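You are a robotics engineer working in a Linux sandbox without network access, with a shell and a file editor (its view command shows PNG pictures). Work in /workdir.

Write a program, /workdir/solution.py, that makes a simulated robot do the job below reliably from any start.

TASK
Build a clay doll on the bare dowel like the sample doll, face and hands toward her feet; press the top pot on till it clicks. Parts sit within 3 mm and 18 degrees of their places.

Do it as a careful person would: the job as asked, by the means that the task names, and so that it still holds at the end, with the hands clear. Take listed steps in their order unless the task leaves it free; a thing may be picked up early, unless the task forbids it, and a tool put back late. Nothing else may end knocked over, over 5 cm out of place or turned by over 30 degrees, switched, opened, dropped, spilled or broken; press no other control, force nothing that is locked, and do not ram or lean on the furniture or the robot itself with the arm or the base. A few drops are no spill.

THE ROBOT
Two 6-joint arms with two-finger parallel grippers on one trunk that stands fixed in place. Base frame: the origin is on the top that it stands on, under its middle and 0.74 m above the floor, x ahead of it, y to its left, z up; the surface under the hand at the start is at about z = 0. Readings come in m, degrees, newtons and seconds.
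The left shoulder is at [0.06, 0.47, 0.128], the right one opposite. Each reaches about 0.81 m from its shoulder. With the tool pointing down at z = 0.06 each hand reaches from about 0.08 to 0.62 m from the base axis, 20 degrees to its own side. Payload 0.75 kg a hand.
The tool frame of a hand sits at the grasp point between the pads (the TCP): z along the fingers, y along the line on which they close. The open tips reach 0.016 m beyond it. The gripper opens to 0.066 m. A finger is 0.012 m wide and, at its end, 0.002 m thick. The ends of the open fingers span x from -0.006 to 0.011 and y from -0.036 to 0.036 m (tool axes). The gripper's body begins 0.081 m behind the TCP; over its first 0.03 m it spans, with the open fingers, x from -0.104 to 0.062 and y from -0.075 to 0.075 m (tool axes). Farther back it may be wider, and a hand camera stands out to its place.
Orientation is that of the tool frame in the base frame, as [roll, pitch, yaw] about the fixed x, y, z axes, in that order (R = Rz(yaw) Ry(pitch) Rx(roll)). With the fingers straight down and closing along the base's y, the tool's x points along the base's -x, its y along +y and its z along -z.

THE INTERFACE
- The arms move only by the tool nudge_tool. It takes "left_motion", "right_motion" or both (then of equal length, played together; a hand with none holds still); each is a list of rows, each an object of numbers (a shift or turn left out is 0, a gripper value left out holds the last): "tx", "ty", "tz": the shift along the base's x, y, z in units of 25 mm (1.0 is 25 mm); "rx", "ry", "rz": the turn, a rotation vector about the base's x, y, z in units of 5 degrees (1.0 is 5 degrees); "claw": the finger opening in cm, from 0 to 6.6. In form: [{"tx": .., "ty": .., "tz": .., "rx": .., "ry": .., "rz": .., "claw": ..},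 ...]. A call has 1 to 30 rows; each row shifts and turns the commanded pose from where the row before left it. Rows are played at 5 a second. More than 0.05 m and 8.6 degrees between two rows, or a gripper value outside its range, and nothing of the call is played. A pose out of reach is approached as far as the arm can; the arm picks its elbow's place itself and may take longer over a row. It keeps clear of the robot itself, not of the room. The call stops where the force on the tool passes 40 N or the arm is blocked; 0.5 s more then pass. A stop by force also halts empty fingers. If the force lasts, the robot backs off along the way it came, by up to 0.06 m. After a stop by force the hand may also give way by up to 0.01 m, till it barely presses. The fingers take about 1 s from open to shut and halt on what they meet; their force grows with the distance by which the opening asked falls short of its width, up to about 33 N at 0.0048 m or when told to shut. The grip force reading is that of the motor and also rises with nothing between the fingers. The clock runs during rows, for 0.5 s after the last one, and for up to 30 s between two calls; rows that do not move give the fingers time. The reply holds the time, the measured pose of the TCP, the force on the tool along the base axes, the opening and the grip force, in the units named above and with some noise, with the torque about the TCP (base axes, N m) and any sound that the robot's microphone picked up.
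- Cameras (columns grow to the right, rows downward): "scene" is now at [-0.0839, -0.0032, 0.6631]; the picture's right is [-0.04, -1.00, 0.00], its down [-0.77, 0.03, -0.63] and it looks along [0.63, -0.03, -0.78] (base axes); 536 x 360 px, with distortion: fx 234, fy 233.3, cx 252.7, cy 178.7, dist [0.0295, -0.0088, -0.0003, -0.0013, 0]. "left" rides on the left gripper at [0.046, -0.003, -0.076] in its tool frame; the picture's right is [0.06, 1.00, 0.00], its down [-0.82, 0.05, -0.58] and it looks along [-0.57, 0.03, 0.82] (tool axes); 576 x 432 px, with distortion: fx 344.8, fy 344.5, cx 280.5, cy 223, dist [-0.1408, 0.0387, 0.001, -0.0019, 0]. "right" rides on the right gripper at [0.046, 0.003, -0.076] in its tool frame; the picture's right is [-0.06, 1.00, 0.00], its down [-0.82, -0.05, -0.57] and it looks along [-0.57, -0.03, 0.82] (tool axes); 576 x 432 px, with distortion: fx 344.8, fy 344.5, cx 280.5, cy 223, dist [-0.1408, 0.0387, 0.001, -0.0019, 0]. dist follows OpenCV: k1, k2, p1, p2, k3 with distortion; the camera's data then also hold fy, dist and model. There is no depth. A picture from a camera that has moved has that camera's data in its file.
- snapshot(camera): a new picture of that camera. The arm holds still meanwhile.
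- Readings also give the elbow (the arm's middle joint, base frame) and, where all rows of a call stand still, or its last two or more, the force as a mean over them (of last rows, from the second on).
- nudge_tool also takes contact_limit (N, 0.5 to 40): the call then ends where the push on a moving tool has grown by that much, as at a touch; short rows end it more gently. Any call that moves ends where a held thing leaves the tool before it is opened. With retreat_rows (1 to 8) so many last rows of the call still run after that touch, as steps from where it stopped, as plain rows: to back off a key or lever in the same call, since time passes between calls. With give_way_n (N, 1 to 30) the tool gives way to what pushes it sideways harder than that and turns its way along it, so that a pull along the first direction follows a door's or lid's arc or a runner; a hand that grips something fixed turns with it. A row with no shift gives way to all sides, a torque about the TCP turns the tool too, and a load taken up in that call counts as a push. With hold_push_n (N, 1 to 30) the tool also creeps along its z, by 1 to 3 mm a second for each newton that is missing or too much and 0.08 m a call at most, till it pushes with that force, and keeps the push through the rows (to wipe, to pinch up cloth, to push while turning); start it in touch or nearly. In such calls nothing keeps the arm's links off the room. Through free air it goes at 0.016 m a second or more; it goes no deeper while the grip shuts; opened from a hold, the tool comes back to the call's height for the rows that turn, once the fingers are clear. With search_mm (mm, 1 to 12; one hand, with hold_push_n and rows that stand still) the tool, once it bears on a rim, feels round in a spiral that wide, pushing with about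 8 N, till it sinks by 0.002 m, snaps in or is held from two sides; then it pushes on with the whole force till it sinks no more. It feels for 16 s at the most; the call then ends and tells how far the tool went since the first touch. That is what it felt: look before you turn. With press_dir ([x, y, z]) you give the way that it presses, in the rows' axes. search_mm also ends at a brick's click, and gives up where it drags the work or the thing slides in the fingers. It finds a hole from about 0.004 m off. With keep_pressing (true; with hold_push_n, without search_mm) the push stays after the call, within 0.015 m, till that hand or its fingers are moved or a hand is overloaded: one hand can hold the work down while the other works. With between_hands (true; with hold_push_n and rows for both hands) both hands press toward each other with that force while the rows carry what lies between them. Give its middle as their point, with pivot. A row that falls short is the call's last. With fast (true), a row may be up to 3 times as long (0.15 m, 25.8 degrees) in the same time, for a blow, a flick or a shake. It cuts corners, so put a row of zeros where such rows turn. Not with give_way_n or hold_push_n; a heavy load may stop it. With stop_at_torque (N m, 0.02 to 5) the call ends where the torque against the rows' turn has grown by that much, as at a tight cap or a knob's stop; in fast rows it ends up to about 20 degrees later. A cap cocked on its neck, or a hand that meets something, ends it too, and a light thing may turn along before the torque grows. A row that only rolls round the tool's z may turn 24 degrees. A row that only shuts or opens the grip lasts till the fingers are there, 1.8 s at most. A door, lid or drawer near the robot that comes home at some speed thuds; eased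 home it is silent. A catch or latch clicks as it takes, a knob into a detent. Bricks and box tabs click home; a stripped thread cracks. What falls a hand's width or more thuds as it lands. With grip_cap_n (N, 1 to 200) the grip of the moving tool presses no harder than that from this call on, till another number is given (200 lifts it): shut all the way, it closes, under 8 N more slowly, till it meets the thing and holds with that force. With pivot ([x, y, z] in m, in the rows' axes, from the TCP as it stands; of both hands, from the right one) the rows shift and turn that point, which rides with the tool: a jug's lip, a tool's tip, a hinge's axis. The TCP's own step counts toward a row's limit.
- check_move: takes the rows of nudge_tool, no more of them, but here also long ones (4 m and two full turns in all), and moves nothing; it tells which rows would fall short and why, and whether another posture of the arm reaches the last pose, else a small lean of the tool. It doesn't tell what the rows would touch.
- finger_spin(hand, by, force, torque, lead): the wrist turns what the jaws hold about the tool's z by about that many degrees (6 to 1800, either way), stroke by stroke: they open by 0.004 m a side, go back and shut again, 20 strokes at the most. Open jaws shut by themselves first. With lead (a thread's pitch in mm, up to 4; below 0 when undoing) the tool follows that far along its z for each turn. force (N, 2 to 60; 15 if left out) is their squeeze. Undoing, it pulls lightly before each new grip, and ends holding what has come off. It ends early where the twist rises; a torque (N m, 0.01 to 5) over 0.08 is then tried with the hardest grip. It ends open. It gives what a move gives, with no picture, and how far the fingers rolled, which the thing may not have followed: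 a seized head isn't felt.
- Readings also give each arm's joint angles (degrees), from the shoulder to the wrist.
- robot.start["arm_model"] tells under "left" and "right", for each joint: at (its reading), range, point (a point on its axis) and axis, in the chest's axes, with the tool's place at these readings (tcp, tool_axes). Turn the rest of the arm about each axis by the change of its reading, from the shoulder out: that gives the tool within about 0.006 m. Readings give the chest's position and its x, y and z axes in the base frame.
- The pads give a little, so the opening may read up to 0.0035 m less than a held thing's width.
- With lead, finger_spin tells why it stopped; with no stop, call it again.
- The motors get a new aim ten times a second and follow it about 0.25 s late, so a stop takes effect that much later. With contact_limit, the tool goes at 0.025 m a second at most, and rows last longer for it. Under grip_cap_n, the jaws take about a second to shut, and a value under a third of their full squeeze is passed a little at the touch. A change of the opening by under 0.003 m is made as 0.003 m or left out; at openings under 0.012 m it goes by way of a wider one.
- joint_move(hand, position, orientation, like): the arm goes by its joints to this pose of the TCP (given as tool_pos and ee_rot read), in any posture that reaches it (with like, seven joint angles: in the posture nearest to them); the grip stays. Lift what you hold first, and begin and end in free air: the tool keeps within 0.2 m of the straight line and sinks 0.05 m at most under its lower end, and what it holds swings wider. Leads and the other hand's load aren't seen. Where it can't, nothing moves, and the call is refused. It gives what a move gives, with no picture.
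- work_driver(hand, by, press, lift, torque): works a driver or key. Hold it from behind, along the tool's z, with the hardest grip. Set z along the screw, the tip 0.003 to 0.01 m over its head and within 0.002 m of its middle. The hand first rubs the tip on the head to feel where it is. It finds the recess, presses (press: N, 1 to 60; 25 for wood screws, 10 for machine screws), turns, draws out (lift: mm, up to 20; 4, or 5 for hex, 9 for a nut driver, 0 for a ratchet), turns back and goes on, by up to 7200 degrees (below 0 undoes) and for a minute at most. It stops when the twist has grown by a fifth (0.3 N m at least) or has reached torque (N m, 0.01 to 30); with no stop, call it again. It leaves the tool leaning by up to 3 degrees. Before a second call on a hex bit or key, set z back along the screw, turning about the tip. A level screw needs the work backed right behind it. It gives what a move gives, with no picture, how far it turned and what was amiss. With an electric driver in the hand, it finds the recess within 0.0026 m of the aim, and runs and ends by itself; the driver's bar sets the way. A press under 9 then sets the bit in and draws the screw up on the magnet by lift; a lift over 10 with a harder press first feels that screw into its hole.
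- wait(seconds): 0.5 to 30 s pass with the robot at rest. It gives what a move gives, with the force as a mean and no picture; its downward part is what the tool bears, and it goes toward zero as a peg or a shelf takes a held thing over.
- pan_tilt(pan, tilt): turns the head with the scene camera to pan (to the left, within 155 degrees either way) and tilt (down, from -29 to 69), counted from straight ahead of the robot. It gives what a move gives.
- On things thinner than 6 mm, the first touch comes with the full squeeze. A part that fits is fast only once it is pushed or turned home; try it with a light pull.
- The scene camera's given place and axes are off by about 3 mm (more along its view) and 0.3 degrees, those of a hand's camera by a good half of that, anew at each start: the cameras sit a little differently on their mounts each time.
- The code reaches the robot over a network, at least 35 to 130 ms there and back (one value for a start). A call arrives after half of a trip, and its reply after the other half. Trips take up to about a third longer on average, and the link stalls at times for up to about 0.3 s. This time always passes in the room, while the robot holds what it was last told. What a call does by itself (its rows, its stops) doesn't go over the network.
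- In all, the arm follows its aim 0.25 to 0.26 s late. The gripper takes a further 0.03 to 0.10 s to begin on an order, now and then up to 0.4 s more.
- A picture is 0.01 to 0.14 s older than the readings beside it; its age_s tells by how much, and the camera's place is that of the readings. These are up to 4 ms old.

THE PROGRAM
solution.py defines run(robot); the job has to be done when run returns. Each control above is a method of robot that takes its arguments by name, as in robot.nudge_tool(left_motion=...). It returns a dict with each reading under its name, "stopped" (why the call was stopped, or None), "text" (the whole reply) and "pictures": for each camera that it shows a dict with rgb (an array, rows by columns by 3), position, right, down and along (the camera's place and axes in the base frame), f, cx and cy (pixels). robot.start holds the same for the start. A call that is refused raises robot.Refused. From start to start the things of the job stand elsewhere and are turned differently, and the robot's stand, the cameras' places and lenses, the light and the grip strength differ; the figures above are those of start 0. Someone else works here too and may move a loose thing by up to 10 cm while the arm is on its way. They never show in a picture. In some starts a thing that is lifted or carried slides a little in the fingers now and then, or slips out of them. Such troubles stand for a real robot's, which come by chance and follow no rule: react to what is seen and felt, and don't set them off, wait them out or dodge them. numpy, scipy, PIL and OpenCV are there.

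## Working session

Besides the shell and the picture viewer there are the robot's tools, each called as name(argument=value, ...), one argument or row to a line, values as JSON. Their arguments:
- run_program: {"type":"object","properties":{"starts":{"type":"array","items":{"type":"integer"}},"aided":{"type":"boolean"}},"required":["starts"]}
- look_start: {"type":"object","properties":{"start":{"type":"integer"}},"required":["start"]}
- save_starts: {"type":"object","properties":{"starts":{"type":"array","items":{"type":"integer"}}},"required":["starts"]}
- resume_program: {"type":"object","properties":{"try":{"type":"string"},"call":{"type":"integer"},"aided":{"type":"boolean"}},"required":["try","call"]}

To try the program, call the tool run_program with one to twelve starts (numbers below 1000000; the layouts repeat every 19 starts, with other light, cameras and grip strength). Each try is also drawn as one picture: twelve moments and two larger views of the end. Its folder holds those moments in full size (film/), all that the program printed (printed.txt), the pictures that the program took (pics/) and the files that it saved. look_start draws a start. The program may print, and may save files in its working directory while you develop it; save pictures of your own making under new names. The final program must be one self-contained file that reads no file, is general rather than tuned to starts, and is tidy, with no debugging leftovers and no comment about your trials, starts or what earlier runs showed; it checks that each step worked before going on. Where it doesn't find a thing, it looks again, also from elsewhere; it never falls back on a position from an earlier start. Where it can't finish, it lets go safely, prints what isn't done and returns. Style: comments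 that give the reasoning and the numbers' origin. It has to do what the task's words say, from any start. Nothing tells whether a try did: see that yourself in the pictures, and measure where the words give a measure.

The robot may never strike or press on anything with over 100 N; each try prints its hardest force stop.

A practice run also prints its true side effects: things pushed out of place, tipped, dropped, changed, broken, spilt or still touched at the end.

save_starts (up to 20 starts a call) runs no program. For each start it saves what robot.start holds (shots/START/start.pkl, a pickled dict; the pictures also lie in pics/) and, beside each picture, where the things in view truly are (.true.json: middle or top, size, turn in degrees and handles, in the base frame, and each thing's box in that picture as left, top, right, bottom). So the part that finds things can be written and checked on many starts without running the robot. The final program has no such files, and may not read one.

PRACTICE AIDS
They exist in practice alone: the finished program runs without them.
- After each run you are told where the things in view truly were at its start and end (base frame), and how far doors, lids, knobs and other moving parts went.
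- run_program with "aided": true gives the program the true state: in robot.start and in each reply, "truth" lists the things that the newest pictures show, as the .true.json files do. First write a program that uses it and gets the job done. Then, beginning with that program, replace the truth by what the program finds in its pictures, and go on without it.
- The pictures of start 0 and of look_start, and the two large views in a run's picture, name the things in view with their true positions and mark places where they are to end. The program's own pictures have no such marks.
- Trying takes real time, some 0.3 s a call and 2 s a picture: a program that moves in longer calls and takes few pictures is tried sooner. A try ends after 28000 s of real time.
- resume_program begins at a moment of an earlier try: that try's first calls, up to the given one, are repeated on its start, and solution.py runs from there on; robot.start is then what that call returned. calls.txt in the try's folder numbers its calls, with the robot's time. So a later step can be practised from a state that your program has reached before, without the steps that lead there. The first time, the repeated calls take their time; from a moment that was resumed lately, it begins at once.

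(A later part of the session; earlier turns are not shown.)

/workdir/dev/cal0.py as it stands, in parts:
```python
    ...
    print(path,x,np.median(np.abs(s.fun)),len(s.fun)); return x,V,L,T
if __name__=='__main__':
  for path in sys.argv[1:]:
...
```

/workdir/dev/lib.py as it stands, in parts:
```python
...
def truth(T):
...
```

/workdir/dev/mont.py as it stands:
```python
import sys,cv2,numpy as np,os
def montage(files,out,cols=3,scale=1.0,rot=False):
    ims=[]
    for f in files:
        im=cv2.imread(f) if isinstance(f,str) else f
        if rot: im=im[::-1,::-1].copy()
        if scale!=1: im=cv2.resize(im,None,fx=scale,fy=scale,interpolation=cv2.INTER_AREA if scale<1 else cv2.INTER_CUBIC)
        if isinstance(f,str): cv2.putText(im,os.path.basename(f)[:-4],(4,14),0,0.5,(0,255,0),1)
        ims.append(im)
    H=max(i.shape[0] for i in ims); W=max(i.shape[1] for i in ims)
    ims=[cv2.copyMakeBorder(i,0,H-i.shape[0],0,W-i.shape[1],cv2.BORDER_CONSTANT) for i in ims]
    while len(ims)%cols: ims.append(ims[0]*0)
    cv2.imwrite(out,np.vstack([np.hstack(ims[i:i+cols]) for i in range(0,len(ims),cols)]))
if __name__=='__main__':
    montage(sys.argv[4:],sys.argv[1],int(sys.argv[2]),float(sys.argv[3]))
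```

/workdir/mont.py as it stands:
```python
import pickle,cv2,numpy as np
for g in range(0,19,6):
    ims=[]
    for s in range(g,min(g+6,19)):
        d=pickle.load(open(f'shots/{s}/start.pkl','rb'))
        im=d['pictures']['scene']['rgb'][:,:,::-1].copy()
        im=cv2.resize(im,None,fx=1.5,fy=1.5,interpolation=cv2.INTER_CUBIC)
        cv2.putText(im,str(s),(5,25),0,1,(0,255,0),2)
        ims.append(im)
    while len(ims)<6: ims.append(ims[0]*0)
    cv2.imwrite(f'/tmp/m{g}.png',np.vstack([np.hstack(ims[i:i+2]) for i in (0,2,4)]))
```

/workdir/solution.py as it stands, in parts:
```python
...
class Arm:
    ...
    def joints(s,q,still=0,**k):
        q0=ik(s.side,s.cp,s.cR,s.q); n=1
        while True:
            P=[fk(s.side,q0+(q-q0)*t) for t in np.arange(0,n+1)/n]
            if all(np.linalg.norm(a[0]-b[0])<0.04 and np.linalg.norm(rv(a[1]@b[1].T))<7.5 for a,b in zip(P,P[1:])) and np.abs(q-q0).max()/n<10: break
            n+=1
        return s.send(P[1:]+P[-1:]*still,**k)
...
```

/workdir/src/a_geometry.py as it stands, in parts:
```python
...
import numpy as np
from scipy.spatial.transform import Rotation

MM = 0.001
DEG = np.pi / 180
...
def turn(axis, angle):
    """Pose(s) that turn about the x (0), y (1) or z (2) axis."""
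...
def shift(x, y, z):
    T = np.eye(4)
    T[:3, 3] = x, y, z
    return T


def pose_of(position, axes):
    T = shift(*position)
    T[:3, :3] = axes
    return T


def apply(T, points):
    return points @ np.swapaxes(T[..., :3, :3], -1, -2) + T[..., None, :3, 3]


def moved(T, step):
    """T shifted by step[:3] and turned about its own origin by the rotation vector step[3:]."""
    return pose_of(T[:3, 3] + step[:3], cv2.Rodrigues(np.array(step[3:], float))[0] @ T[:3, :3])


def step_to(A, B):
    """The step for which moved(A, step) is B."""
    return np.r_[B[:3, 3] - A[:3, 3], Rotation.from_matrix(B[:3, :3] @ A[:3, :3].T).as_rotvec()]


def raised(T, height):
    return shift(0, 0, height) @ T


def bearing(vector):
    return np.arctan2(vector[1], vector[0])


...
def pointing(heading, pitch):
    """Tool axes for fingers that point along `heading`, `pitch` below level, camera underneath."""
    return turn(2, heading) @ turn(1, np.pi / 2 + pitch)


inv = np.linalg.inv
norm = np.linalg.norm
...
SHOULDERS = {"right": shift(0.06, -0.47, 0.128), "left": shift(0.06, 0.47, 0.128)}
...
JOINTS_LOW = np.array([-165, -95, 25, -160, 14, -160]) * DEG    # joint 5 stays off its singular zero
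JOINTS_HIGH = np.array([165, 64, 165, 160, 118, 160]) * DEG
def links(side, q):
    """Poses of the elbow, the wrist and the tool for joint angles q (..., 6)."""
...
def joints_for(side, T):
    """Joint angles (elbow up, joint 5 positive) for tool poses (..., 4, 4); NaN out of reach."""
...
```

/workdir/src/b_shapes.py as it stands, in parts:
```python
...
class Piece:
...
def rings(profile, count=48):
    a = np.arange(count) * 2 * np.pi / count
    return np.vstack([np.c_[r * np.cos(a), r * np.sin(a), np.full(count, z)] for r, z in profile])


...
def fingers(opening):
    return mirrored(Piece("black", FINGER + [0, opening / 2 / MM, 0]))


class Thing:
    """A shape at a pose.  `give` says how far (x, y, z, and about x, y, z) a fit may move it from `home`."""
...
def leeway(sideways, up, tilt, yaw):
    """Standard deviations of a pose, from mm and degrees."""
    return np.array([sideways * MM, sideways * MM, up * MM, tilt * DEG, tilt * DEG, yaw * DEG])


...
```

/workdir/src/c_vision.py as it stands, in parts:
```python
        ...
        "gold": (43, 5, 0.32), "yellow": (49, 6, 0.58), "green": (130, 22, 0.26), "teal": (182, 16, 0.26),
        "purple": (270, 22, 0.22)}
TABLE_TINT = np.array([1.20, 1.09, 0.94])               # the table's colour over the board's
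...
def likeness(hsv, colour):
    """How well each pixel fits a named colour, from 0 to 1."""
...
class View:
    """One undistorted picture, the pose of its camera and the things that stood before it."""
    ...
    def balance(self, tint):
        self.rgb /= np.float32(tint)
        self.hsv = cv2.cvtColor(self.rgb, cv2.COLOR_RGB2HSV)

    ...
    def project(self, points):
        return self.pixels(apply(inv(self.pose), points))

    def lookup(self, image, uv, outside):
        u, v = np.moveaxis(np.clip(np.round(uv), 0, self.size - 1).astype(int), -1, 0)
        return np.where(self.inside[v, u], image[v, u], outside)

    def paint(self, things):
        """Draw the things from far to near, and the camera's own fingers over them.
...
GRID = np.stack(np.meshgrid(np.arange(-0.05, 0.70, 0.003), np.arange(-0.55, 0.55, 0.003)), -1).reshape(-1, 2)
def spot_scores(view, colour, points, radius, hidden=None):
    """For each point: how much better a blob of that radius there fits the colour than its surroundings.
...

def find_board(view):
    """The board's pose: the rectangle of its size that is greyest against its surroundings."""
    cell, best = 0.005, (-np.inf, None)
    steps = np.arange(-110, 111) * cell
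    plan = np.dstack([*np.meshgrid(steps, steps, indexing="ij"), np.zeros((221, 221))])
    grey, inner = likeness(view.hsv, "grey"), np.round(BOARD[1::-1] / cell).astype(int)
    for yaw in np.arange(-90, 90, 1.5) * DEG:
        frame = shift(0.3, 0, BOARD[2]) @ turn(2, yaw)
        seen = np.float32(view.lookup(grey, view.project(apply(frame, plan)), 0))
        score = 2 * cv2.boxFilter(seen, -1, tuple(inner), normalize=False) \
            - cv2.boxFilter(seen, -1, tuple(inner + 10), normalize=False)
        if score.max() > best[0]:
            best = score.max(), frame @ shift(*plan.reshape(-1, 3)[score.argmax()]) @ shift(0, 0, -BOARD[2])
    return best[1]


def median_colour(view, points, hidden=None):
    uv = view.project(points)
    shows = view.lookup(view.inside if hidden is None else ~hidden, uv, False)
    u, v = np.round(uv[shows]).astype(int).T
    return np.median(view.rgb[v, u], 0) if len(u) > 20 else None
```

```bash
cd /workdir/src; df -h /workdir | tail -1; python3 - <<'E'
s=open('c_vision.py').read()
a=s.index('def find_board'); b=s.index('def median_colour')
s=s[:a]+'''def find_board(view):
    """The board's pose: the rectangle of its size that is grey inside and has table all round."""
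    cell, best = 0.005, (-np.inf, None)
    steps = np.arange(-110, 111) * cell
    plan = np.dstack([*np.meshgrid(steps, steps, indexing="ij"), np.zeros((221, 221))])
    maps = np.dstack([likeness(view.hsv, "grey"), likeness(view.hsv, "table")])
    inner = np.round(BOARD[1::-1] / cell).astype(int)
    for yaw in np.arange(-90, 90, 1.5) * DEG:
        frame = shift(0.3, 0, BOARD[2]) @ turn(2, yaw)
        uv = view.project(apply(frame, plan))
        grey, table = (np.float32(view.lookup(maps[..., k], uv, 0)) for k in (0, 1))
        around = cv2.boxFilter(table, -1, tuple(inner + 8), normalize=False) \\
            - cv2.boxFilter(table, -1, tuple(inner), normalize=False)
        score = cv2.boxFilter(grey, -1, tuple(inner)) * around
        if score.max() > best[0]:
            best = score.max(), frame @ shift(*plan.reshape(-1, 3)[score.argmax()]) @ shift(0, 0, -BOARD[2])
    return best[1]


'''+s[b:]
s=s.replace('"purple": (270, 22, 0.22)}','"purple": (270, 22, 0.22), "table": (36, 12, 0.15)}')
open('c_vision.py','w').write(s)
E
cat > d_arm.py <<'E'


# -------------------------------------------------------------------------------------- arms
OPEN = 66 * MM
# An arm's errors: six joint offsets and a shift of the hand, sized after the stated 2 to 6 degrees.
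ARM_GIVE = np.r_[np.full(6, 4 * DEG), np.full(3, 5 * MM)]
# Measured by moving each joint to and fro: how far it trails its command for friction, and how far
# it yields to a torque (per N m).
TRAIL = np.array([0.22, 0.5, 0.45, 0.08, 0.05, 0.2]) * DEG
YIELD = np.array([0, 0.15, 0.14, 0.5, 0.3, 0]) * DEG


class Trouble(Exception):
    """A step did not work."""


def sag(side, q):
    """What to add to joint commands for the arm's own weight (masses in kg, usual for such an arm)."""
    elbow, wrist, tool = links(side, q + np.vstack([np.zeros(6), 1e-4 * np.eye(6)]))
    energy = 9.81 * (0.77 * elbow[:, 2, 3] + 0.63 * wrist[:, 2, 3] + 0.6 * (tool @ [-0.025, 0, -0.09, 1])[:, 2])
    return YIELD * (energy[1:] - energy[0]) / 1e-4


def spaced(start, end, count):
    return np.linspace(np.array(start, float), np.array(end, float), count)


def hand_balls(opening):
    """The hand as balls (x, y, z, radius) in the tool frame, from its stated extent and pictures of it."""
    blade = np.vstack([spaced(tip, root, 9) for tip, root in zip(FINGER[:4], FINGER[4:])])
    blade = np.vstack([np.c_[blade, np.zeros(len(blade))], spaced((-12, 17, -62, 17), (12, 17, -62, 17), 2)])
    blade[:, 1] += opening / 2 / MM
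    return MM * np.vstack([
        blade, blade * [1, -1, 1, 1],
        spaced((-8, -62, -96, 15), (-8, 62, -96, 15), 7), spaced((10, -62, -96, 15), (10, 62, -96, 15), 7),  # rail
        spaced((54, -12, -72, 2), (54, 12, -72, 2), 4), spaced((60, -12, -83, 2), (60, 12, -83, 2), 4),      # camera
        spaced((40, 0, -90, 17), (25, 0, -110, 17), 2),
        spaced((-102, -20, -97, 2), (-102, 20, -97, 2), 7), spaced((-90, -10, -113, 14), (-90, 10, -113, 14), 3),
        spaced((-75, 0, -122, 22), (-35, 0, -120, 22), 3),                                      # housing on top
        spaced((0, 0, -125, 34), (0, 0, -200, 34), 4)])                                         # motor and wrist


class Arm:
    """One arm: its readings, its calibration and moves that allow for its soft joints.

    Joint angles are always those of the readings; tool poses are always the true ones.
    """

    def __init__(self, robot, side):
        self.robot, self.side = robot, side
        self.errors, self.calibrated = np.zeros(9), False
        self.tint, self.held = None, None           # `held` is a Thing posed in the tool frame
        self.read(robot.start)
        self.mount = self.told_mount = inv(self.reading) @ View(robot.start["pictures"][side], 1).told
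        self.goal, self.bias, self.way = self.q, np.zeros(6), np.zeros(6)
        self.command = links(side, self.q + sag(side, self.q))[2]

    def read(self, reply):
        axes = Rotation.from_euler("xyz", reply[self.side + "_ee_rot"], degrees=True).as_matrix()
        self.reading = pose_of(reply[self.side + "_tool_pos"], axes)
        self.q = joints_for(self.side, self.reading)
        self.opening = reply[self.side + "_grip_width"]
        self.reply = reply

    def tool_at(self, q, errors=None):
        errors = self.errors if errors is None else errors
        return links(self.side, q + errors[:6])[2] @ shift(*errors[6:])

    def joints_at(self, T):
        return joints_for(self.side, T @ shift(*-self.errors[6:])) - self.errors[:6]

    @property
    def tool(self):
        return self.tool_at(self.q)

    def camera_sway(self, q):
        """How the camera's pose depends on each of the arm's errors."""
        here = self.tool_at(q) @ self.mount
        return np.transpose([step_to(here, self.tool_at(q, self.errors + e) @ self.mount) / 1e-5
                             for e in 1e-5 * np.eye(len(self.errors))])

    def balls(self, q, opening=None, held=None):
        """Centres (..., n, 3) and radii of balls that cover the hand, what it holds and the links."""
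        hand = hand_balls(self.opening if opening is None else opening)
        if held:
            hand = np.vstack([hand, np.c_[apply(held.pose, RIMS[held.name]), np.zeros(len(RIMS[held.name]))]])
        elbow, wrist, _ = (T[..., None, :3, 3] for T in links(self.side, q + self.errors[:6]))
        t = np.linspace(0, 1, 6)[:, None]
        limbs = np.concatenate([wrist + t * (elbow - wrist),
                                elbow + t[1:4] * (SHOULDERS[self.side][:3, 3] - elbow)], -2)
        return np.concatenate([apply(self.tool_at(q), hand[:, :3]), limbs], -2), np.r_[hand[:, 3], np.full(9, 0.04)]

    def play(self, goals, claw=None):
        """Move through joint goals, one a row, each led by the friction and sag expected there.

        Returns False if the robot cut the move short.
        """
        rows = []
        for q in goals:
            self.way = np.where(np.abs(q - self.goal) > 0.02 * DEG, np.sign(q - self.goal), self.way)
            self.goal = q
            pose = links(self.side, q + self.bias + self.way * TRAIL + sag(self.side, q))[2]
            step = step_to(self.command, pose) / np.repeat([0.025, 5 * DEG], 3)
            rows.append(dict(zip(("tx", "ty", "tz", "rx", "ry", "rz"), map(float, step))))
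            self.command = pose
        rows.append({"tx": 0.0} if claw is None else {"claw": float(np.clip(claw * 100, 0, 6.6))})
        self.heard = ""
        for first in range(0, len(rows), 30):
            self.read(self.robot.nudge_tool(**{self.side + "_motion": rows[first:first + 30]}))
            self.heard += self.reply["text"]
            if self.reply["stopped"]:
                self.command, self.goal = self.reading, self.q
                return False
        return True

    def follow(self, waypoints, pace=0.03):
        """Run through joint waypoints at `pace` metres a row, easing in and out."""
        path = np.vstack([spaced(a, b, 40)[1:] for a, b in zip([self.goal, *waypoints], waypoints)])
        path = np.vstack([self.goal, path])
        tools = self.tool_at(path)
        turns = Rotation.from_matrix(tools[1:, :3, :3] @ np.swapaxes(tools[:-1, :3, :3], 1, 2)).magnitude()
        effort = np.max([norm(np.diff(tools[:, :3, 3], axis=0), axis=1) / pace, turns / (pace * 200 * DEG),
                         np.abs(np.diff(path, axis=0)).max(1) / (pace * 300 * DEG)], 0)
        run = np.r_[0, np.cumsum(effort + 1e-9)]
        strides = np.r_[0.5, np.ones(int(run[-1])), 0.5, 0.2]
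        stops = np.cumsum(strides) / strides.sum() * run[-1]
        return self.play(np.transpose([np.interp(stops, run, joint) for joint in path.T]))

    def line(self, start, end, stride):
        """Joint goals for a straight move of the tool, `stride` metres apart."""
        step = step_to(start, end)
        count = int(max(norm(step[:3]) / stride, norm(step[3:]) / (stride * 250 * DEG))) + 1
        return self.joints_at(np.array([moved(start, step * k / count) for k in range(1, count + 1)]))

    def slide(self, end, stride=0.008):
        goals = self.line(self.tool_at(self.goal), end, stride)
        if np.isnan(goals).any():
            raise Trouble("a straight move is out of reach")
        return self.play(goals)

    def learn(self):
        """Fold most of what the joints fell short by into the commands to come."""
        self.bias += 0.8 * (self.goal - self.q)

    def trim(self, point, sideways):
        """Shift a point of the tool frame by `sideways` (x, y) with joints 4 and 5 alone.

        They have the least friction, so they follow a correction of a fraction of a millimetre.
        """
        nudges = 1e-4 * np.array([np.zeros(6), [0, 0, 0, 1, 0, -np.cos(self.q[4])], [0, 0, 0, 0, 1, 0]])
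        places = (self.tool_at(self.q + nudges) @ np.r_[point, 1])[:, :2]
        J = (places[1:] - places[0]).T / 1e-4
        self.bias += np.linalg.solve(J.T @ J + 0.02 ** 2 * np.eye(2), J.T @ sideways) @ nudges[1:] / 1e-4

    def grip(self, opening):
        return self.play([], claw=opening)

    def view(self, picture):
        view = View(picture, 1 if self.tint is None else self.tint)
        view.arm, view.q = self, joints_for(self.side, view.told @ inv(self.told_mount))
        view.give = leeway(0.3, 0.3, 0.08, 0.08)     # what the error model leaves unexplained
        view.hand = Thing("fingers", np.eye(4), pieces=fingers(self.opening))
        return view

    def snapshot(self):
        return self.view(self.robot.snapshot(camera=self.side)["pictures"][self.side])


def rims(name):
    """A few points round a part that stand for it when it is carried."""
    points = np.vstack([piece.points for piece in SHAPES[name]])
    ways = rings([(0.3, -1), (1, -1), (1, 0), (1, 1)], 8)
    return points[np.unique((points @ ways.T).argmax(0))]


RIMS = {name: rims(name) for name in ORDER}
E
cat > e_bench.py <<'E'


# ------------------------------------------------------------------------------------- bench
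RADII = dict(zip(ORDER, np.array([28.5, 24.3, 17, 12.5, 19.5, 15, 21.5, 15]) * MM))
# The robot's own fixed parts as upright cylinders (x, y, radius, top), measured in the scene
# picture: the camera pole with its foot, and each arm's plate and turret.
FIXTURES = [(-0.02, 0, 0.052, 0.09), (-0.035, 0, 0.04, 0.75)] + [
    (0.06, y, radius, top) for y in (-0.47, 0.47) for radius, top in ((0.112, 0.025), (0.075, 0.16))]
RESTS = {"right": shift(0.30, -0.50, 0.30) @ pointing(0, 70 * DEG),
         "left": shift(0.30, 0.50, 0.30) @ pointing(0, 70 * DEG)}
SIGHT = np.array([-np.sin(19 * DEG), 0, np.cos(19 * DEG)])     # from a hand's camera, past the fingertips


def cylinders(thing):
    """Upright cylinders (x, y, radius, top) that cover a thing."""
    x, y, z = thing.pose[:3, 3]
    if thing.name == "stand":
        return [(x, y, 45 * MM, z + 20 * MM), (x, y, 3 * MM, z + DOWEL_TOP)]
    if thing.name == "sample":
        return [(x, y, 58 * MM, z + 30 * MM), (x, y, 33 * MM, z + 228 * MM)]
    points = apply(thing.pose, RIMS[thing.name])
    middle = (points.min(0) + points.max(0))[:2] / 2
    return [(*middle, norm(points[:, :2] - middle, axis=1).max(), points[:, 2].max())]


class Bench:
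    """What is known about the work place, and the ways of looking at it and moving about in it."""

    def __init__(self, robot):
        self.robot = robot
        self.right, self.left = self.arms = [Arm(robot, "right"), Arm(robot, "left")]
        self.tint = self.board = self.stand = self.sample = None
        self.parts = {}                     # loose parts by name
        self.stack = []                     # parts on the dowel, from the bottom up
        self.random = np.random.default_rng(0)

    @property
    def things(self):
        return [t for t in (self.board, self.stand, self.sample, *self.stack, *self.parts.values()) if t]

    def ground(self, points):
        """Height of the board or the table under the points."""
        local = (points[..., :2] - self.board.pose[:2, 3]) @ self.board.pose[:2, :2]
        return np.where((np.abs(local) < BOARD[:2] / 2).all(-1), BOARD[2], 0)

    # ------------------------------------------------------------------------------- moving

    def clearance(self, arm, q, opening=None, held=None, ignore=(), floor=True):
        """Least distance of the arm from anything, for each set of joint angles; -1 out of range."""
        valid = ((q > JOINTS_LOW) & (q < JOINTS_HIGH)).all(-1)
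        result = np.full(valid.shape, -1.0)
        centres, radii = arm.balls(q[valid], opening, held)
        x, y, z = np.moveaxis(np.float32(centres), -1, 0)
        gap = np.full(x.shape, 1, np.float32)
        if self.stand is None:
            gap = z - 0.24                  # nothing seen yet: stay above the dolls' height
        elif floor:
            local = np.abs((centres[..., :2] - self.board.pose[:2, 3]) @ self.board.pose[:2, :2]) - BOARD[:2] / 2
            gap = np.minimum(z, np.maximum(local.max(-1), z - BOARD[2]))
        for cx, cy, radius, top in FIXTURES + [c for t in self.things[1:] if t not in ignore for c in cylinders(t)]:
            beside, above = np.hypot(x - cx, y - cy) - radius, z - top
            gap = np.minimum(gap, np.hypot(beside.clip(0), above.clip(0)) + np.maximum(beside, above).clip(None, 0))
        other = self.left if arm is self.right else self.right
        others, other_radii = other.balls(other.q)
        bulky, mine = other_radii > 0.02, radii > 0.012
        apart = norm(centres[:, mine, None] - others[bulky], axis=-1) - other_radii[bulky] - 0.06
        gap[:, mine] = np.minimum(gap[:, mine], apart.min(-1))
        result[valid] = (gap - radii).min(-1)
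        return result

    def route(self, arm, goal):
        """Joint waypoints that keep clear of everything: the shortest way through a few trial postures."""
        def clear(q):
            return self.clearance(arm, q, held=arm.held)

        ends = np.array([arm.goal, goal])
        margin = 0.02 if arm.calibrated else 0.04
        margins = np.minimum(margin, clear(ends) - 2 * MM)
        lifts = [raised(arm.tool_at(q), height) for q in ends for height in (0.03, 0.07, 0.14, 0.22, 0.28)]
        nodes = arm.joints_at(np.array(lifts))
        for spread in (0.15, 0.35, 0.7):
            extra = ends[0] + self.random.random((80, 1)) * (ends[1] - ends[0]) + self.random.normal(0, spread, (80, 6))
            nodes = np.vstack([nodes, extra])
            nodes = nodes[clear(nodes) > margin]
            every = np.vstack([ends, nodes])
            cost = norm((every[:, None] - every) * [1, 1, 0.8, 0.3, 0.4, 0.15], axis=-1) + 0.02
            passed = set()
            for _ in range(250):
                lengths, before = dijkstra(cost, indices=1, return_predecessors=True)
                if not np.isfinite(lengths[0]):
                    break
                path = [0]
                while path[-1] != 1:
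                    path.append(before[path[-1]])
                for a, b in set(zip(path, path[1:])) - passed:
                    q = spaced(every[a], every[b], int(cost[a, b] / 0.025) + 3)
                    way = np.linspace(0, cost[a, b], len(q))
                    # Close to either end the margin need not be wider than it is at that end.
                    need = np.minimum(margins[0] + 0.1 * way if a == 0 else margin,
                                      margins[1] + 0.1 * way[::-1] if b == 1 else margin)
                    if (clear(q) < np.minimum(need, margin)).any():
                        cost[a, b] = cost[b, a] = np.inf
                        break
                    passed.add((a, b))
                else:
                    return list(every[path[1:]])
        raise Trouble(f"no free way for the {arm.side} arm")

    def travel(self, arm, pose):
        goal = arm.joints_at(pose)
        if np.isnan(goal).any():
            raise Trouble(f"a place is out of the {arm.side} arm's reach")
        if np.abs(goal - arm.goal).max() > 0.1 * DEG:
            arm.bias = np.zeros(6)
            if not arm.follow(self.route(arm, goal), 0.02 if arm.held else 0.032):
                raise Trouble(f"the {arm.side} arm was stopped: {arm.reply['stopped']}")

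    def rest(self, arm):
        self.travel(arm, RESTS[arm.side])

    def lookouts(self, arm, target, distances, pitches, margin):
        """Free tool poses, and their joint angles, from which the camera has a clear sight of the target."""
        headings = bearing(target - SHOULDERS[arm.side][:3, 3]) + np.arange(-180, 180, 15) * DEG
        axes = pointing(*(a.ravel() for a in np.meshgrid(headings, np.array(pitches) * DEG)))
        poses = np.vstack([shift(*target) @ axes @ shift(*-(arm.mount[:3, 3] + d * SIGHT)) for d in distances])
        q = arm.joints_at(poses)
        good = self.clearance(arm, q, OPEN) > margin
        rays = target + np.linspace(0.1, 1, 20)[:, None] * ((poses @ arm.mount)[:, None, :3, 3] - target)
        for x, y, radius, top in FIXTURES + cylinders(self.sample) + [c for t in self.stack for c in cylinders(t)]:
            if np.hypot(target[0] - x, target[1] - y) > radius:
                good &= ~((np.hypot(rays[..., 0] - x, rays[..., 1] - y) < radius + 0.015) & (rays[..., 2] < top)).any(1)
        return poses[good], q[good]

    # ------------------------------------------------------------------------------ looking

    def look(self, arm=None):
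        """A new picture from an arm's camera, or else the scene camera's."""
        view = arm.snapshot() if arm else View(self.robot.snapshot(camera="scene")["pictures"]["scene"],
                                               1 if self.tint is None else self.tint)
        view.things = self.things
        if not arm:
            view.things = view.things + [self.body(a) for a in self.arms]
        return view

    @staticmethod
    def body(arm):
        """The arm as a thing that hides others from the scene camera."""
        centres, radii = arm.balls(arm.q)
        around = rings([(0, -1), (1, -0.5), (1, 0.5), (0, 1)], 6)
        cloud = (centres[:, None] + (radii[:, None, None] + 0.015) * around) / MM
        return Thing("arm", np.eye(4), pieces=[Piece("black", np.vstack(cloud[span]))
                                               for span in (slice(0, -9), slice(-9, -3), slice(-4, None))])

    def spot(self, name, views, near=None, within=0.15):
        """The likeliest place of a thing's foot, by its colours in all of the views, and its score."""
        places = GRID if near is None else GRID[norm(GRID - near[:2], axis=1) < within]
        for x, y, radius, _ in FIXTURES:
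            places = places[np.hypot(places[:, 0] - x, places[:, 1] - y) > radius]
        feet = np.c_[places, self.ground(places)]
        total, count = np.zeros(len(feet)), np.zeros(len(feet))
        for view in views:
            index, drawn = view.paint([t for t in view.things + self.things if t.name not in ("board", name)])
            hidden = cv2.dilate(np.uint8(index >= 0), np.ones((5, 5), np.uint8)) > 0

            def blob(colour, height, radius):
                return spot_scores(view, colour, feet + [0, 0, height], radius, hidden)

            if name == "sample":
                score = np.mean([blob(SHAPES[n][0].colour, SEATS[n] + HEIGHTS[n] / 2, RADII[n])
                                 for n in ("skirt", "frill", "bodice", "large pot", "small pot")], 0)
            elif name == "stand":
                score = blob("white", BASE_HEIGHT, 42 * MM) + np.nan_to_num(np.mean(
                    [blob("wood", height, 4 * MM) for height in (0.04, 0.07, 0.1, 0.13, 0.16, 0.19)], 0))
            else:
                score = blob(SHAPES[name][0].colour, HEIGHTS[name] / 2, RADII[name])
                if name == "head":          # black alone might be a shadow
                    score = 2 * np.sqrt(score.clip(0) * blob("tan", HEIGHTS[name] / 2, RADII[name]).clip(0.02))
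            total, count = total + np.nan_to_num(score), count + np.isfinite(score)
        score = total / np.maximum(count, 1)
        return feet[score.argmax()], score.max()

    def survey(self):
        """Raise the arms out of the way and find the board, the two stands and the parts."""
        for arm in self.arms:
            if arm.tool[2, 3] < 0.285:
                arm.slide(raised(arm.tool, 0.285 - arm.tool[2, 3]), 0.02)
        for arm in self.arms:
            self.rest(arm)
        for pan, tilt in ((0, 58), (0, 66), (20, 55), (-20, 55)):
            self.robot.pan_tilt(pan=pan, tilt=tilt)
            self.tint = self.board = self.stand = self.sample = None
            view = self.look()
            # The reddest third of the near surface is bare table; that gives a first colour balance.
            near = np.c_[GRID, np.zeros(len(GRID))][(GRID[:, 0] < 0.35) & (np.abs(GRID[:, 1]) < 0.35)][::7]
            warmth = view.lookup(view.rgb[..., 0] / view.rgb[..., 2], view.project(near), 0)
            self.tint = median_colour(view, near[warmth > np.percentile(warmth, 65)]) / TABLE_TINT
            view.balance(self.tint)
            self.board = Thing("board", find_board(view), leeway(10, 0.2, 0.05, 3))
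            grey = median_colour(view, apply(self.board.pose, 0.9 * SHAPES["board"][0].points))
            view.balance(grey)
            self.tint = self.tint * grey
            foot, sample_score = self.spot("sample", [view])
            self.sample = Thing("sample", shift(*foot), STANDING)
            foot, stand_score = self.spot("stand", [view], self.board.pose[:3, 3], 0.3)
            self.stand = Thing("stand", shift(*foot), STANDING)
            if min(sample_score, stand_score) > 0.2:
                break
        else:
            raise Trouble("the stand and the sample doll were not found")
        # The boldest colours first: each part found is masked out for the fainter ones.
        for name in ("frill", "skirt", "large pot", "pad", "bodice", "small pot", "head", "necklace"):
            foot, score = self.spot(name, [view])
            if score > 0.25:
                self.parts[name] = Thing(name, shift(*foot), leeway(10, 3, 8, 90))
        view.things = self.things + view.things[-2:]
        self.overview = view

    def calibrate(self, arm, count=8):
        """Find an arm's errors from pictures of the bench taken in postures that differ widely."""
        target = self.stand.pose[:3, 3] + [0, 0, 0.04]
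        poses, q = self.lookouts(arm, target, (0.22, 0.30), (45, 60, 75, 90, 105), 0.045)
        chosen = [np.abs(q - q.mean(0)).sum(1).argmin()]
        while len(chosen) < count:
            chosen.append(norm((q[:, None] - q[chosen]) * [1, 2, 2, 0.7, 1, 0.5], axis=-1).min(1).argmax())
        views = []
        for k in sorted(chosen, key=lambda k: q[k, 5]):
            self.travel(arm, poses[k])
            views.append(self.look(arm))
        return views
E
sed -i 's/^from scipy.spatial.transform import Rotation/from scipy.sparse.csgraph import dijkstra\nfrom scipy.spatial.transform import Rotation/' a_geometry.py
cat > ../dev/tail.py <<'E'


# ---- development wrapper (not part of the final program)
import pickle as _pickle, traceback as _tb, time as _time
np.set_printoptions(precision=2, suppress=True, linewidth=200)
class _Rec:
    def __init__(s, r):
        s._r = r; s.start = r.start; s.Refused = r.Refused; s.log = [('start', {}, s._strip(r.start))]; s.truth = {}
        s._tr(r.start)
    def _tr(s, d):
        for t in d.get('truth') or []: s.truth[t['name']] = t
    def _strip(s, d):
        d = dict(d); d['pictures'] = {k: {a: b for a, b in p.items() if a != 'rgb'} for k, p in (d.get('pictures') or {}).items()}; return d
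    def __getattr__(s, n):
        def f(**k):
            try: d = getattr(s._r, n)(**k)
            except s.Refused as e:
                s.log.append((n, k, {'refused': str(e)})); raise
            s.log.append((n, k, s._strip(d))); s._tr(d); return d
        return f
_run = run
def run(robot):
    global REC
    REC = r = _Rec(robot); t = _time.process_time()
    try: _run(r)
    except Exception: print(_tb.format_exc()[-1500:])
    finally: _pickle.dump(r.log, open('log.pkl', 'wb'))
    print('calls', len(r.log), 'cpu %.0f' % (_time.process_time() - t))
E
cat > ../dev/exp1.py <<'E'


def run(robot):
    b = Bench(robot)
    b.survey()
    for arm in b.arms:
        b.calibrate(arm, 10)
        for n, t in list(b.parts.items()):
            if arm is b.left and n not in ('head', 'bodice'): continue
            P, q = b.lookouts(arm, t.centre, (0.2,), (50, 65, 80), 0.04)
            if len(P):
                b.travel(arm, P[b.random.integers(len(P))]); b.look(arm)
        b.rest(arm)
        for w in (0.045, 0.025, 0.0):
            arm.grip(w); b.look(arm)
        arm.grip(OPEN); b.look(arm)
E
cat > ../dev/build.sh <<'E'
#!/bin/bash
# usage: build.sh [experiment file]   (default: the real job)
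cd /workdir
cat src/[a-y]_*.py ${1:-src/z_run.py} dev/tail.py > solution.py
python3 -m py_compile solution.py && echo built
E
chmod +x ../dev/build.sh; ../dev/build.sh dev/exp1.py
```

```text
/dev/vda        252G  1.7G   80G   3% /
built
```

run_program(
  starts=[0,3],
  aided=true,
)

```text
start 0: the program ran to its end; ended at 1 s after 1 calls; force stops 0; side effects: none; picture: runs/010_start0/film.png
truly, at the start (base frame, m): doll skirt middle [0.274, -0.205, 0.025], turned -47.0 degrees; doll frill middle [0.297, 0.135, 0.023], turned 88.0 degrees; doll bodice middle [0.517, 0.035, 0.018], turned -155.0 degrees; doll necklace middle [0.425, -0.07, 0.014], turned 90.0 degrees; doll head middle [0.515, -0.067, 0.018], turned 49.0 degrees; pot pad middle [0.4, 0.136, 0.014], turned 106.0 degrees; large water pot middle [0.315, -0.06, 0.025], turned 28.0 degrees; small water pot middle [0.526, -0.17, 0.013], turned 158.0 degrees; doll stand middle [0.335, 0.03, 0.115], turned 90.0 degrees; sample doll middle [0.337, 0.265, 0.122], turned 90.0 degrees; narrow project board middle [0.375, 0.03, 0.005], turned 90.0 degrees
truly, at the end (base frame, m): doll skirt middle [0.274, -0.205, 0.025], turned -47.0 degrees; doll frill middle [0.297, 0.135, 0.023], turned 88.0 degrees; doll bodice middle [0.517, 0.035, 0.018], turned -155.0 degrees; doll necklace middle [0.425, -0.07, 0.014], turned 90.0 degrees; doll head middle [0.515, -0.067, 0.018], turned 49.0 degrees; pot pad middle [0.4, 0.136, 0.014], turned 106.0 degrees; large water pot middle [0.315, -0.06, 0.025], turned 28.0 degrees; small water pot middle [0.526, -0.17, 0.013], turned 158.0 degrees; sample doll middle [0.337, 0.265, 0.122], turned 90.0 degrees; doll stand middle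 [0.335, 0.03, 0.115], turned 90.0 degrees; narrow project board middle [0.375, 0.03, 0.005], turned 90.0 degrees
Traceback (most recent call last):
  File "solution.py", line 914, in run
    try: _run(r)
         ~~~~^^^
  File "solution.py", line 878, in run
    b.survey()
    ~~~~~~~~^^
  File "solution.py", line 832, in survey
    self.rest(arm)
    ~~~~~~~~~^^^^^
  File "solution.py", line 763, in rest
    self.travel(arm, RESTS[arm.side])
    ~~~~~~~~~~~^^^^^^^^^^^^^^^^^^^^^^
  File "solution.py", line 759, in travel
    if not arm.follow(self.route(arm, goal), 0.02 if arm.held else 0.032):
                      ~~~~~~~~~~^^^^^^^^^^^
  File "solution.py", line 751, in route
    raise Trouble(f"no free way for the {arm.side} arm")
<run_path>.Trouble: no free way for the right arm

calls 2 cpu 0

start 3: the program ran to its end; ended at 3 s after 2 calls; force stops 0; side effects: none; picture: runs/010_start3/film.png
truly, at the start (base frame, m): doll skirt middle [0.106, -0.061, 0.017], turned -78.0 degrees; doll frill middle [0.279, -0.139, 0.023], turned 156.0 degrees; doll bodice middle [0.077, -0.165, 0.018], turned -180.0 degrees; doll necklace middle [0.348, -0.011, 0.014], turned 148.0 degrees; doll head middle [0.263, -0.218, 0.027], turned -47.0 degrees; pot pad middle [0.14, -0.188, 0.005], turned 126.0 degrees; large water pot middle [0.355, -0.126, 0.025], turned 159.0 degrees; small water pot middle [0.415, -0.282, 0.013], turned -70.0 degrees; sample doll middle [0.238, 0.215, 0.122], turned 90.0 degrees; doll stand middle [0.235, -0.02, 0.115], turned 90.0 degrees; narrow project board middle [0.275, -0.02, 0.005], turned 90.0 degrees
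truly, at the end (base frame, m): doll skirt middle [0.106, -0.061, 0.017], turned -78.0 degrees; doll frill middle [0.279, -0.139, 0.023], turned 156.0 degrees; doll bodice middle [0.077, -0.165, 0.018], turned -180.0 degrees; doll necklace middle [0.348, -0.011, 0.014], turned 148.0 degrees; doll head middle [0.263, -0.218, 0.027], turned -47.0 degrees; pot pad middle [0.14, -0.188, 0.005], turned 126.0 degrees; large water pot middle [0.355, -0.126, 0.025], turned 159.0 degrees; small water pot middle [0.415, -0.282, 0.013], turned -70.0 degrees; sample doll middle [0.238, 0.215, 0.122], turned 90.0 degrees
Traceback (most recent call last):
  File "solution.py", line 914, in run
    try: _run(r)
         ~~~~^^^
  File "solution.py", line 878, in run
    b.survey()
    ~~~~~~~~^^
  File "solution.py", line 832, in survey
    self.rest(arm)
    ~~~~~~~~~^^^^^
  File "solution.py", line 763, in rest
    self.travel(arm, RESTS[arm.side])
    ~~~~~~~~~~~^^^^^^^^^^^^^^^^^^^^^^
  File "solution.py", line 759, in travel
    if not arm.follow(self.route(arm, goal), 0.02 if arm.held else 0.032):
                      ~~~~~~~~~~^^^^^^^^^^^
  File "solution.py", line 751, in route
    raise Trouble(f"no free way for the {arm.side} arm")
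<run_path>.Trouble: no free way for the right arm

calls 3 cpu 0
```

```bash
cd /workdir; cat >> dev/lib.py <<'E'
class Done(BaseException): pass
class Replay:
    class Refused(Exception): pass
    def __init__(s,path,stop=None):
        s.path=path if path.startswith('runs') else 'runs/'+path; s.log=pickle.load(open(s.path+'/log.pkl','rb')); s.k=0; s.stop=stop; s.truth={}
        s.start=s.get(0)
    def get(s,k):
        d=dict(s.log[k][2]); d['pictures']={c:dict(p,rgb=cv2.imread(f'{s.path}/pics/{k:03d}_{c}.png')[:,:,::-1]) for c,p in d.get('pictures',{}).items() if os.path.exists(f'{s.path}/pics/{k:03d}_{c}.png')}
        for t in d.get('truth') or []: s.truth[t['name']]=t
        return d
    def __getattr__(s,n):
        if n.startswith('_'): raise AttributeError(n)
        def f(**k):
            s.k+=1
            if s.k>=len(s.log) or s.k==s.stop: raise Done('end')
            if s.log[s.k][0]!=n: raise Done(f'diverged at {s.k}: {n} for {s.log[s.k][0]}')
            return s.get(s.k)
        return f
E
python3 - <<'E'
exec(open('/workdir/dev/lib.py').read())
r=Replay('010_start0'); b=Bench(r)
try: b.survey()
except Trouble as e: print(e)
a=b.right; g=a.joints_at(RESTS['right']); print(a.goal/DEG,g/DEG,b.clearance(a,np.array([a.goal,g])), b.left.q/DEG)
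print(b.clearance(a,spaced(a.goal,g,10)))
E
```

```text
no free way for the right arm
[ 50.11   7.63  68.44  -0.12 105.    49.88] [ -9.91 -33.46 108.67   3.39  85.07  -9.62] [-0.04 -0.04] [-53.03  27.18  40.06   0.05 113.98 -52.7 ]
[-0.04 -0.03 -0.03 -0.03 -0.03 -0.03 -0.03 -0.03 -0.04 -0.04]
```

```bash
cd /workdir; python3 - <<'E'
import re
def sub(f,a,b):
    s=open(f).read(); assert a in s,(f,a); open(f,'w').write(s.replace(a,b))
sub('src/d_arm.py','t[1:4]','t[1:3]'); sub('src/d_arm.py','np.full(9, 0.04)','np.full(8, 0.04)')
sub('src/e_bench.py','(slice(0, -9), slice(-9, -3), slice(-4, None))','(slice(0, -8), slice(-8, -2), slice(-3, None))')
sub('src/e_bench.py',"gap = z - 0.24                  # nothing seen yet: stay above the dolls' height","gap[:, :-2] = z[:, :-2] - 0.24  # nothing seen yet: all but the upper arm stays above the dolls")
E
cat > dev/sub.py <<'E'
def sub(f,a,b,n=1):
    f='/workdir/src/'+f if '/' not in f else f
    s=open(f).read(); assert s.count(a)>=1,(f,a); assert n==0 or s.count(a)==n,(f,a,s.count(a)); open(f,'w').write(s.replace(a,b))
def between(f,a,b,new):
    f='/workdir/src/'+f; s=open(f).read(); i=s.index(a); j=s.index(b,i+1) if b else len(s); open(f,'w').write(s[:i]+new+s[j:])
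E
cat > dev/dry.py <<'E'
# kinematic stand-in: follows rows exactly, always returns the start pictures
exec(open('/workdir/dev/lib.py').read())
class Dry:
    def __init__(s,n): s.start=pickle.load(open(f'shots/{n}/start.pkl','rb')); s.d=dict(s.start); s.T={}; s.rows=0
    def nudge_tool(s,**k):
        for side in ('left','right'):
            if side+'_motion' not in k: continue
            if side not in s.T: s.T[side]=Arm(s,side).command
            for r in k[side+'_motion']:
                st=np.array([r.get(a,0) for a in('tx','ty','tz','rx','ry','rz')])*np.repeat([.025,5*DEG],3); s.rows+=1
                assert norm(st[:3])<.05 and norm(st[3:])<8.6*DEG,st
                s.T[side]=moved(s.T[side],st)
            q=joints_for(side,s.T[side]); T=links(side,q-sag(side,q))[2]
            s.d[side+'_tool_pos']=T[:3,3]; s.d[side+'_ee_rot']=Rotation.from_matrix(T[:3,:3]).as_euler('xyz',degrees=True)
        return s.d
    def snapshot(s,camera): return s.start
    def pan_tilt(s,**k): return s.d
if __name__=='__main__':
  exec(open('dev/exp1.py').read())
  for n in map(int,sys.argv[1:]):
    r=Dry(n); t=time.time(); run(r); print(n,r.rows,time.time()-t)
E
python3 dev/dry.py 0 2 3 12
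```

```text
Traceback (most recent call last):
  File "/workdir/dev/dry.py", line 21, in <module>
    r=Dry(n); t=time.time(); run(r); print(n,r.rows,time.time()-t)
                             ~~~^^^
  File "<string>", line 7, in run
  File "/workdir/src/e_bench.py", line 227, in calibrate
    self.travel(arm, poses[k])
    ~~~~~~~~~~~^^^^^^^^^^^^^^^
  File "/workdir/src/e_bench.py", line 115, in travel
    if not arm.follow(self.route(arm, goal), 0.02 if arm.held else 0.032):
                      ~~~~~~~~~~^^^^^^^^^^^
  File "/workdir/src/e_bench.py", line 107, in route
    raise Trouble(f"no free way for the {arm.side} arm")
Trouble: no free way for the left arm
```

```bash
cd /workdir; cat > /tmp/t.py <<'E'
exec(open('/workdir/dev/dry.py').read().split("if __name__")[0])
exec(open('dev/exp1.py').read())
ro=Bench.route
def route(s,arm,goal):
    t=time.time()
    try: w=ro(s,arm,goal); print(arm.side,goal/DEG,len(w),'%.1f'%(time.time()-t)); return w
    except Trouble: print('FAIL',arm.goal/DEG,goal/DEG,s.clearance(arm,np.array([arm.goal,goal])),arm.tool[:3,3],arm.tool_at(goal)[:3,3],time.time()-t); raise
Bench.route=route
run(Dry(0))
E
python3 /tmp/t.py 2>&1 | grep -v '^ '
```

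```text
right [ -9.91 -33.46 108.67   3.39  85.07  -9.62] 2 0.0
left [  9.91 -33.46 108.67  -3.39  85.07   9.62] 1 0.0
right [ 26.75  32.04  67.66  45.01  85.94 -99.67] 1 0.0
right [ 41.84  49.47  31.84  30.38  99.47 -88.99] 1 0.0
right [ 41.14  11.99 106.69  53.37  42.14 -84.64] 1 0.0
right [ 60.11 -13.91 130.3    1.38  18.62  -1.74] 1 0.0
right [60.33  8.92 98.95  0.3  42.13 -0.57] 1 0.0
right [60.4  22.29 71.63  0.09 71.07 -0.36] 1 0.0
right [ 73.75  25.96  53.07 -12.7   92.82  56.49] 1 0.0
right [ 79.79  11.3  107.7  -53.6   41.58  84.6 ] 1 0.0
right [ 79.67  46.86  36.75 -30.21  97.5   90.2 ] 1 0.0
right [ 86.51  32.61  73.56 -46.7   75.7   98.72] 1 0.0
right [ 75.7   23.53  92.   -28.87  29.72  42.67] 1 0.0
right [  42.35   27.37   77.1     8.96   98.89 -159.1 ] 3 0.1
right [ 79.11  55.66  33.6  -34.32 112.86 118.72] 3 0.1
right [46.82 40.64 53.91  0.14 60.45 -0.34] 3 0.4
right [ 17.24  43.    50.67  25.04  86.83 -91.9 ] 1 0.0
right [ 22.6   31.66  79.26  43.17  57.18 -83.83] 1 0.0
right [ 31.41  39.06  57.61  25.13  84.29 -93.56] 1 0.0
right [ -9.91 -33.46 108.67   3.39  85.07  -9.62] 1 0.0
FAIL [  9.91 -33.46 108.67  -3.39  85.07   9.62] [ -85.19   35.35   68.69   43.5    89.17 -109.18] [0.1  0.05] [0.3 0.5 0.3] [0.24 0.   0.12] 3.9956326484680176
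Traceback (most recent call last):
Trouble: no free way for the left arm
```

```bash
cd /workdir; python3 - <<'E'
exec(open('dev/sub.py').read())
between('e_bench.py','        lifts = [raised','            every = np.vstack','''        tools = arm.tool_at(ends)
        nodes = arm.joints_at(np.array([raised(T, height) for T in tools for height in (0.03, 0.07, 0.14, 0.22)]))
        for spread in (0.5, 1, 1.5):
            steps = self.random.normal([0, 0, 0.14, 0, 0, 0], spread * np.array([0.05, 0.05, 0.08, 0.3, 0.3, 0.3]), (60, 6))
            between = ends[0] + self.random.random((60, 1)) * (ends[1] - ends[0])
            nodes = np.vstack([nodes, arm.joints_at(np.array([moved(T, step) for T in tools for step in steps])),
                               between + self.random.normal(0, 0.3 * spread, (60, 6))])
            nodes = nodes[clear(nodes) > margin]
''')
sub('e_bench.py','''            self.travel(arm, poses[k])
            views.append(self.look(arm))
''','''            try:
                self.travel(arm, poses[k])
            except Trouble:
                continue
            views.append(self.look(arm))
''')
E
python3 /tmp/t.py 2>&1 | grep -v '^ ' | tail -15; python3 dev/dry.py 2 3 12
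```

```text
right [ 22.6   31.66  79.26  43.17  57.18 -83.83] 1 0.0
right [ 26.03  21.4   97.52  47.18  53.29 -92.87] 1 0.0
right [ -9.91 -33.46 108.67   3.39  85.07  -9.62] 1 0.0
left [ -85.19   35.35   68.69   43.5    89.17 -109.18] 2 0.6
left [ -82.91   52.94   36.26   42.14  108.62 -108.43] 1 0.0
left [ -84.45   11.83  106.85   52.45   58.27 -100.35] 1 0.0
left [-78.7  -20.45 135.99  47.05  35.3  -69.07] 1 0.0
left [-69.54 -12.73 113.88  16.86  52.97 -34.69] 1 0.0
left [-62.88   2.25  87.13   5.45  76.63 -21.53] 1 0.0
left [-58.36  24.94  49.43   0.   105.63 -16.41] 1 0.0
left [-41.9   13.18  72.59 -12.98  86.7   59.95] 1 0.0
left [-51.75  34.8   32.58  -0.   112.62  65.2 ] 1 0.0
left [-21.32  39.91  53.8  -42.52 101.71 107.49] 1 0.0
left [-42.64  29.29  73.69  -0.11  52.02   0.25] 1 0.0
left [  9.91 -33.46 108.67  -3.39  85.07   9.62] 1 0.0/workdir/src/e_bench.py:224: RuntimeWarning: Mean of empty slice.
  chosen = [np.abs(q - q.mean(0)).sum(1).argmin()]
numpy/_core/_methods.py:136: RuntimeWarning: invalid value encountered in divide
  ret = um.true_divide(
Traceback (most recent call last):
  File "/workdir/dev/dry.py", line 21, in <module>
    r=Dry(n); t=time.time(); run(r); print(n,r.rows,time.time()-t)
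                             ~~~^^^
  File "<string>", line 7, in run
  File "/workdir/src/e_bench.py", line 224, in calibrate
    chosen = [np.abs(q - q.mean(0)).sum(1).argmin()]
              ~~~~~~~~~~~~~~~~~~~~~~~~~~~~~~~~~~~^^
ValueError: attempt to get argmin of an empty sequence
```

```bash
cd /workdir; python3 - <<'E'
exec(open('dev/sub.py').read())
between('e_bench.py','        target = self.stand.pose[:3, 3] + [0, 0, 0.04]','        chosen = [','''        nearest = self.stand if arm is self.right else self.sample
        found = [self.lookouts(arm, target, (0.22, 0.30), (45, 60, 75, 90, 105), 0.045)
                 for target in (self.stand.pose[:3, 3] + [0, 0, 0.04], nearest.pose[:3, 3] + [0, 0, 0.09])]
        poses, q = (np.concatenate(column) for column in zip(*found))
''')
E
python3 dev/dry.py 2 3 12 5; dev/build.sh dev/exp1.py
```

```text
built/workdir/src/e_bench.py:226: RuntimeWarning: Mean of empty slice.
  chosen = [np.abs(q - q.mean(0)).sum(1).argmin()]
numpy/_core/_methods.py:136: RuntimeWarning: invalid value encountered in divide
  ret = um.true_divide(
Traceback (most recent call last):
  File "/workdir/dev/dry.py", line 21, in <module>
    r=Dry(n); t=time.time(); run(r); print(n,r.rows,time.time()-t)
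                             ~~~^^^
  File "<string>", line 7, in run
  File "/workdir/src/e_bench.py", line 226, in calibrate
    chosen = [np.abs(q - q.mean(0)).sum(1).argmin()]
              ~~~~~~~~~~~~~~~~~~~~~~~~~~~~~~~~~~~^^
ValueError: attempt to get argmin of an empty sequence
```

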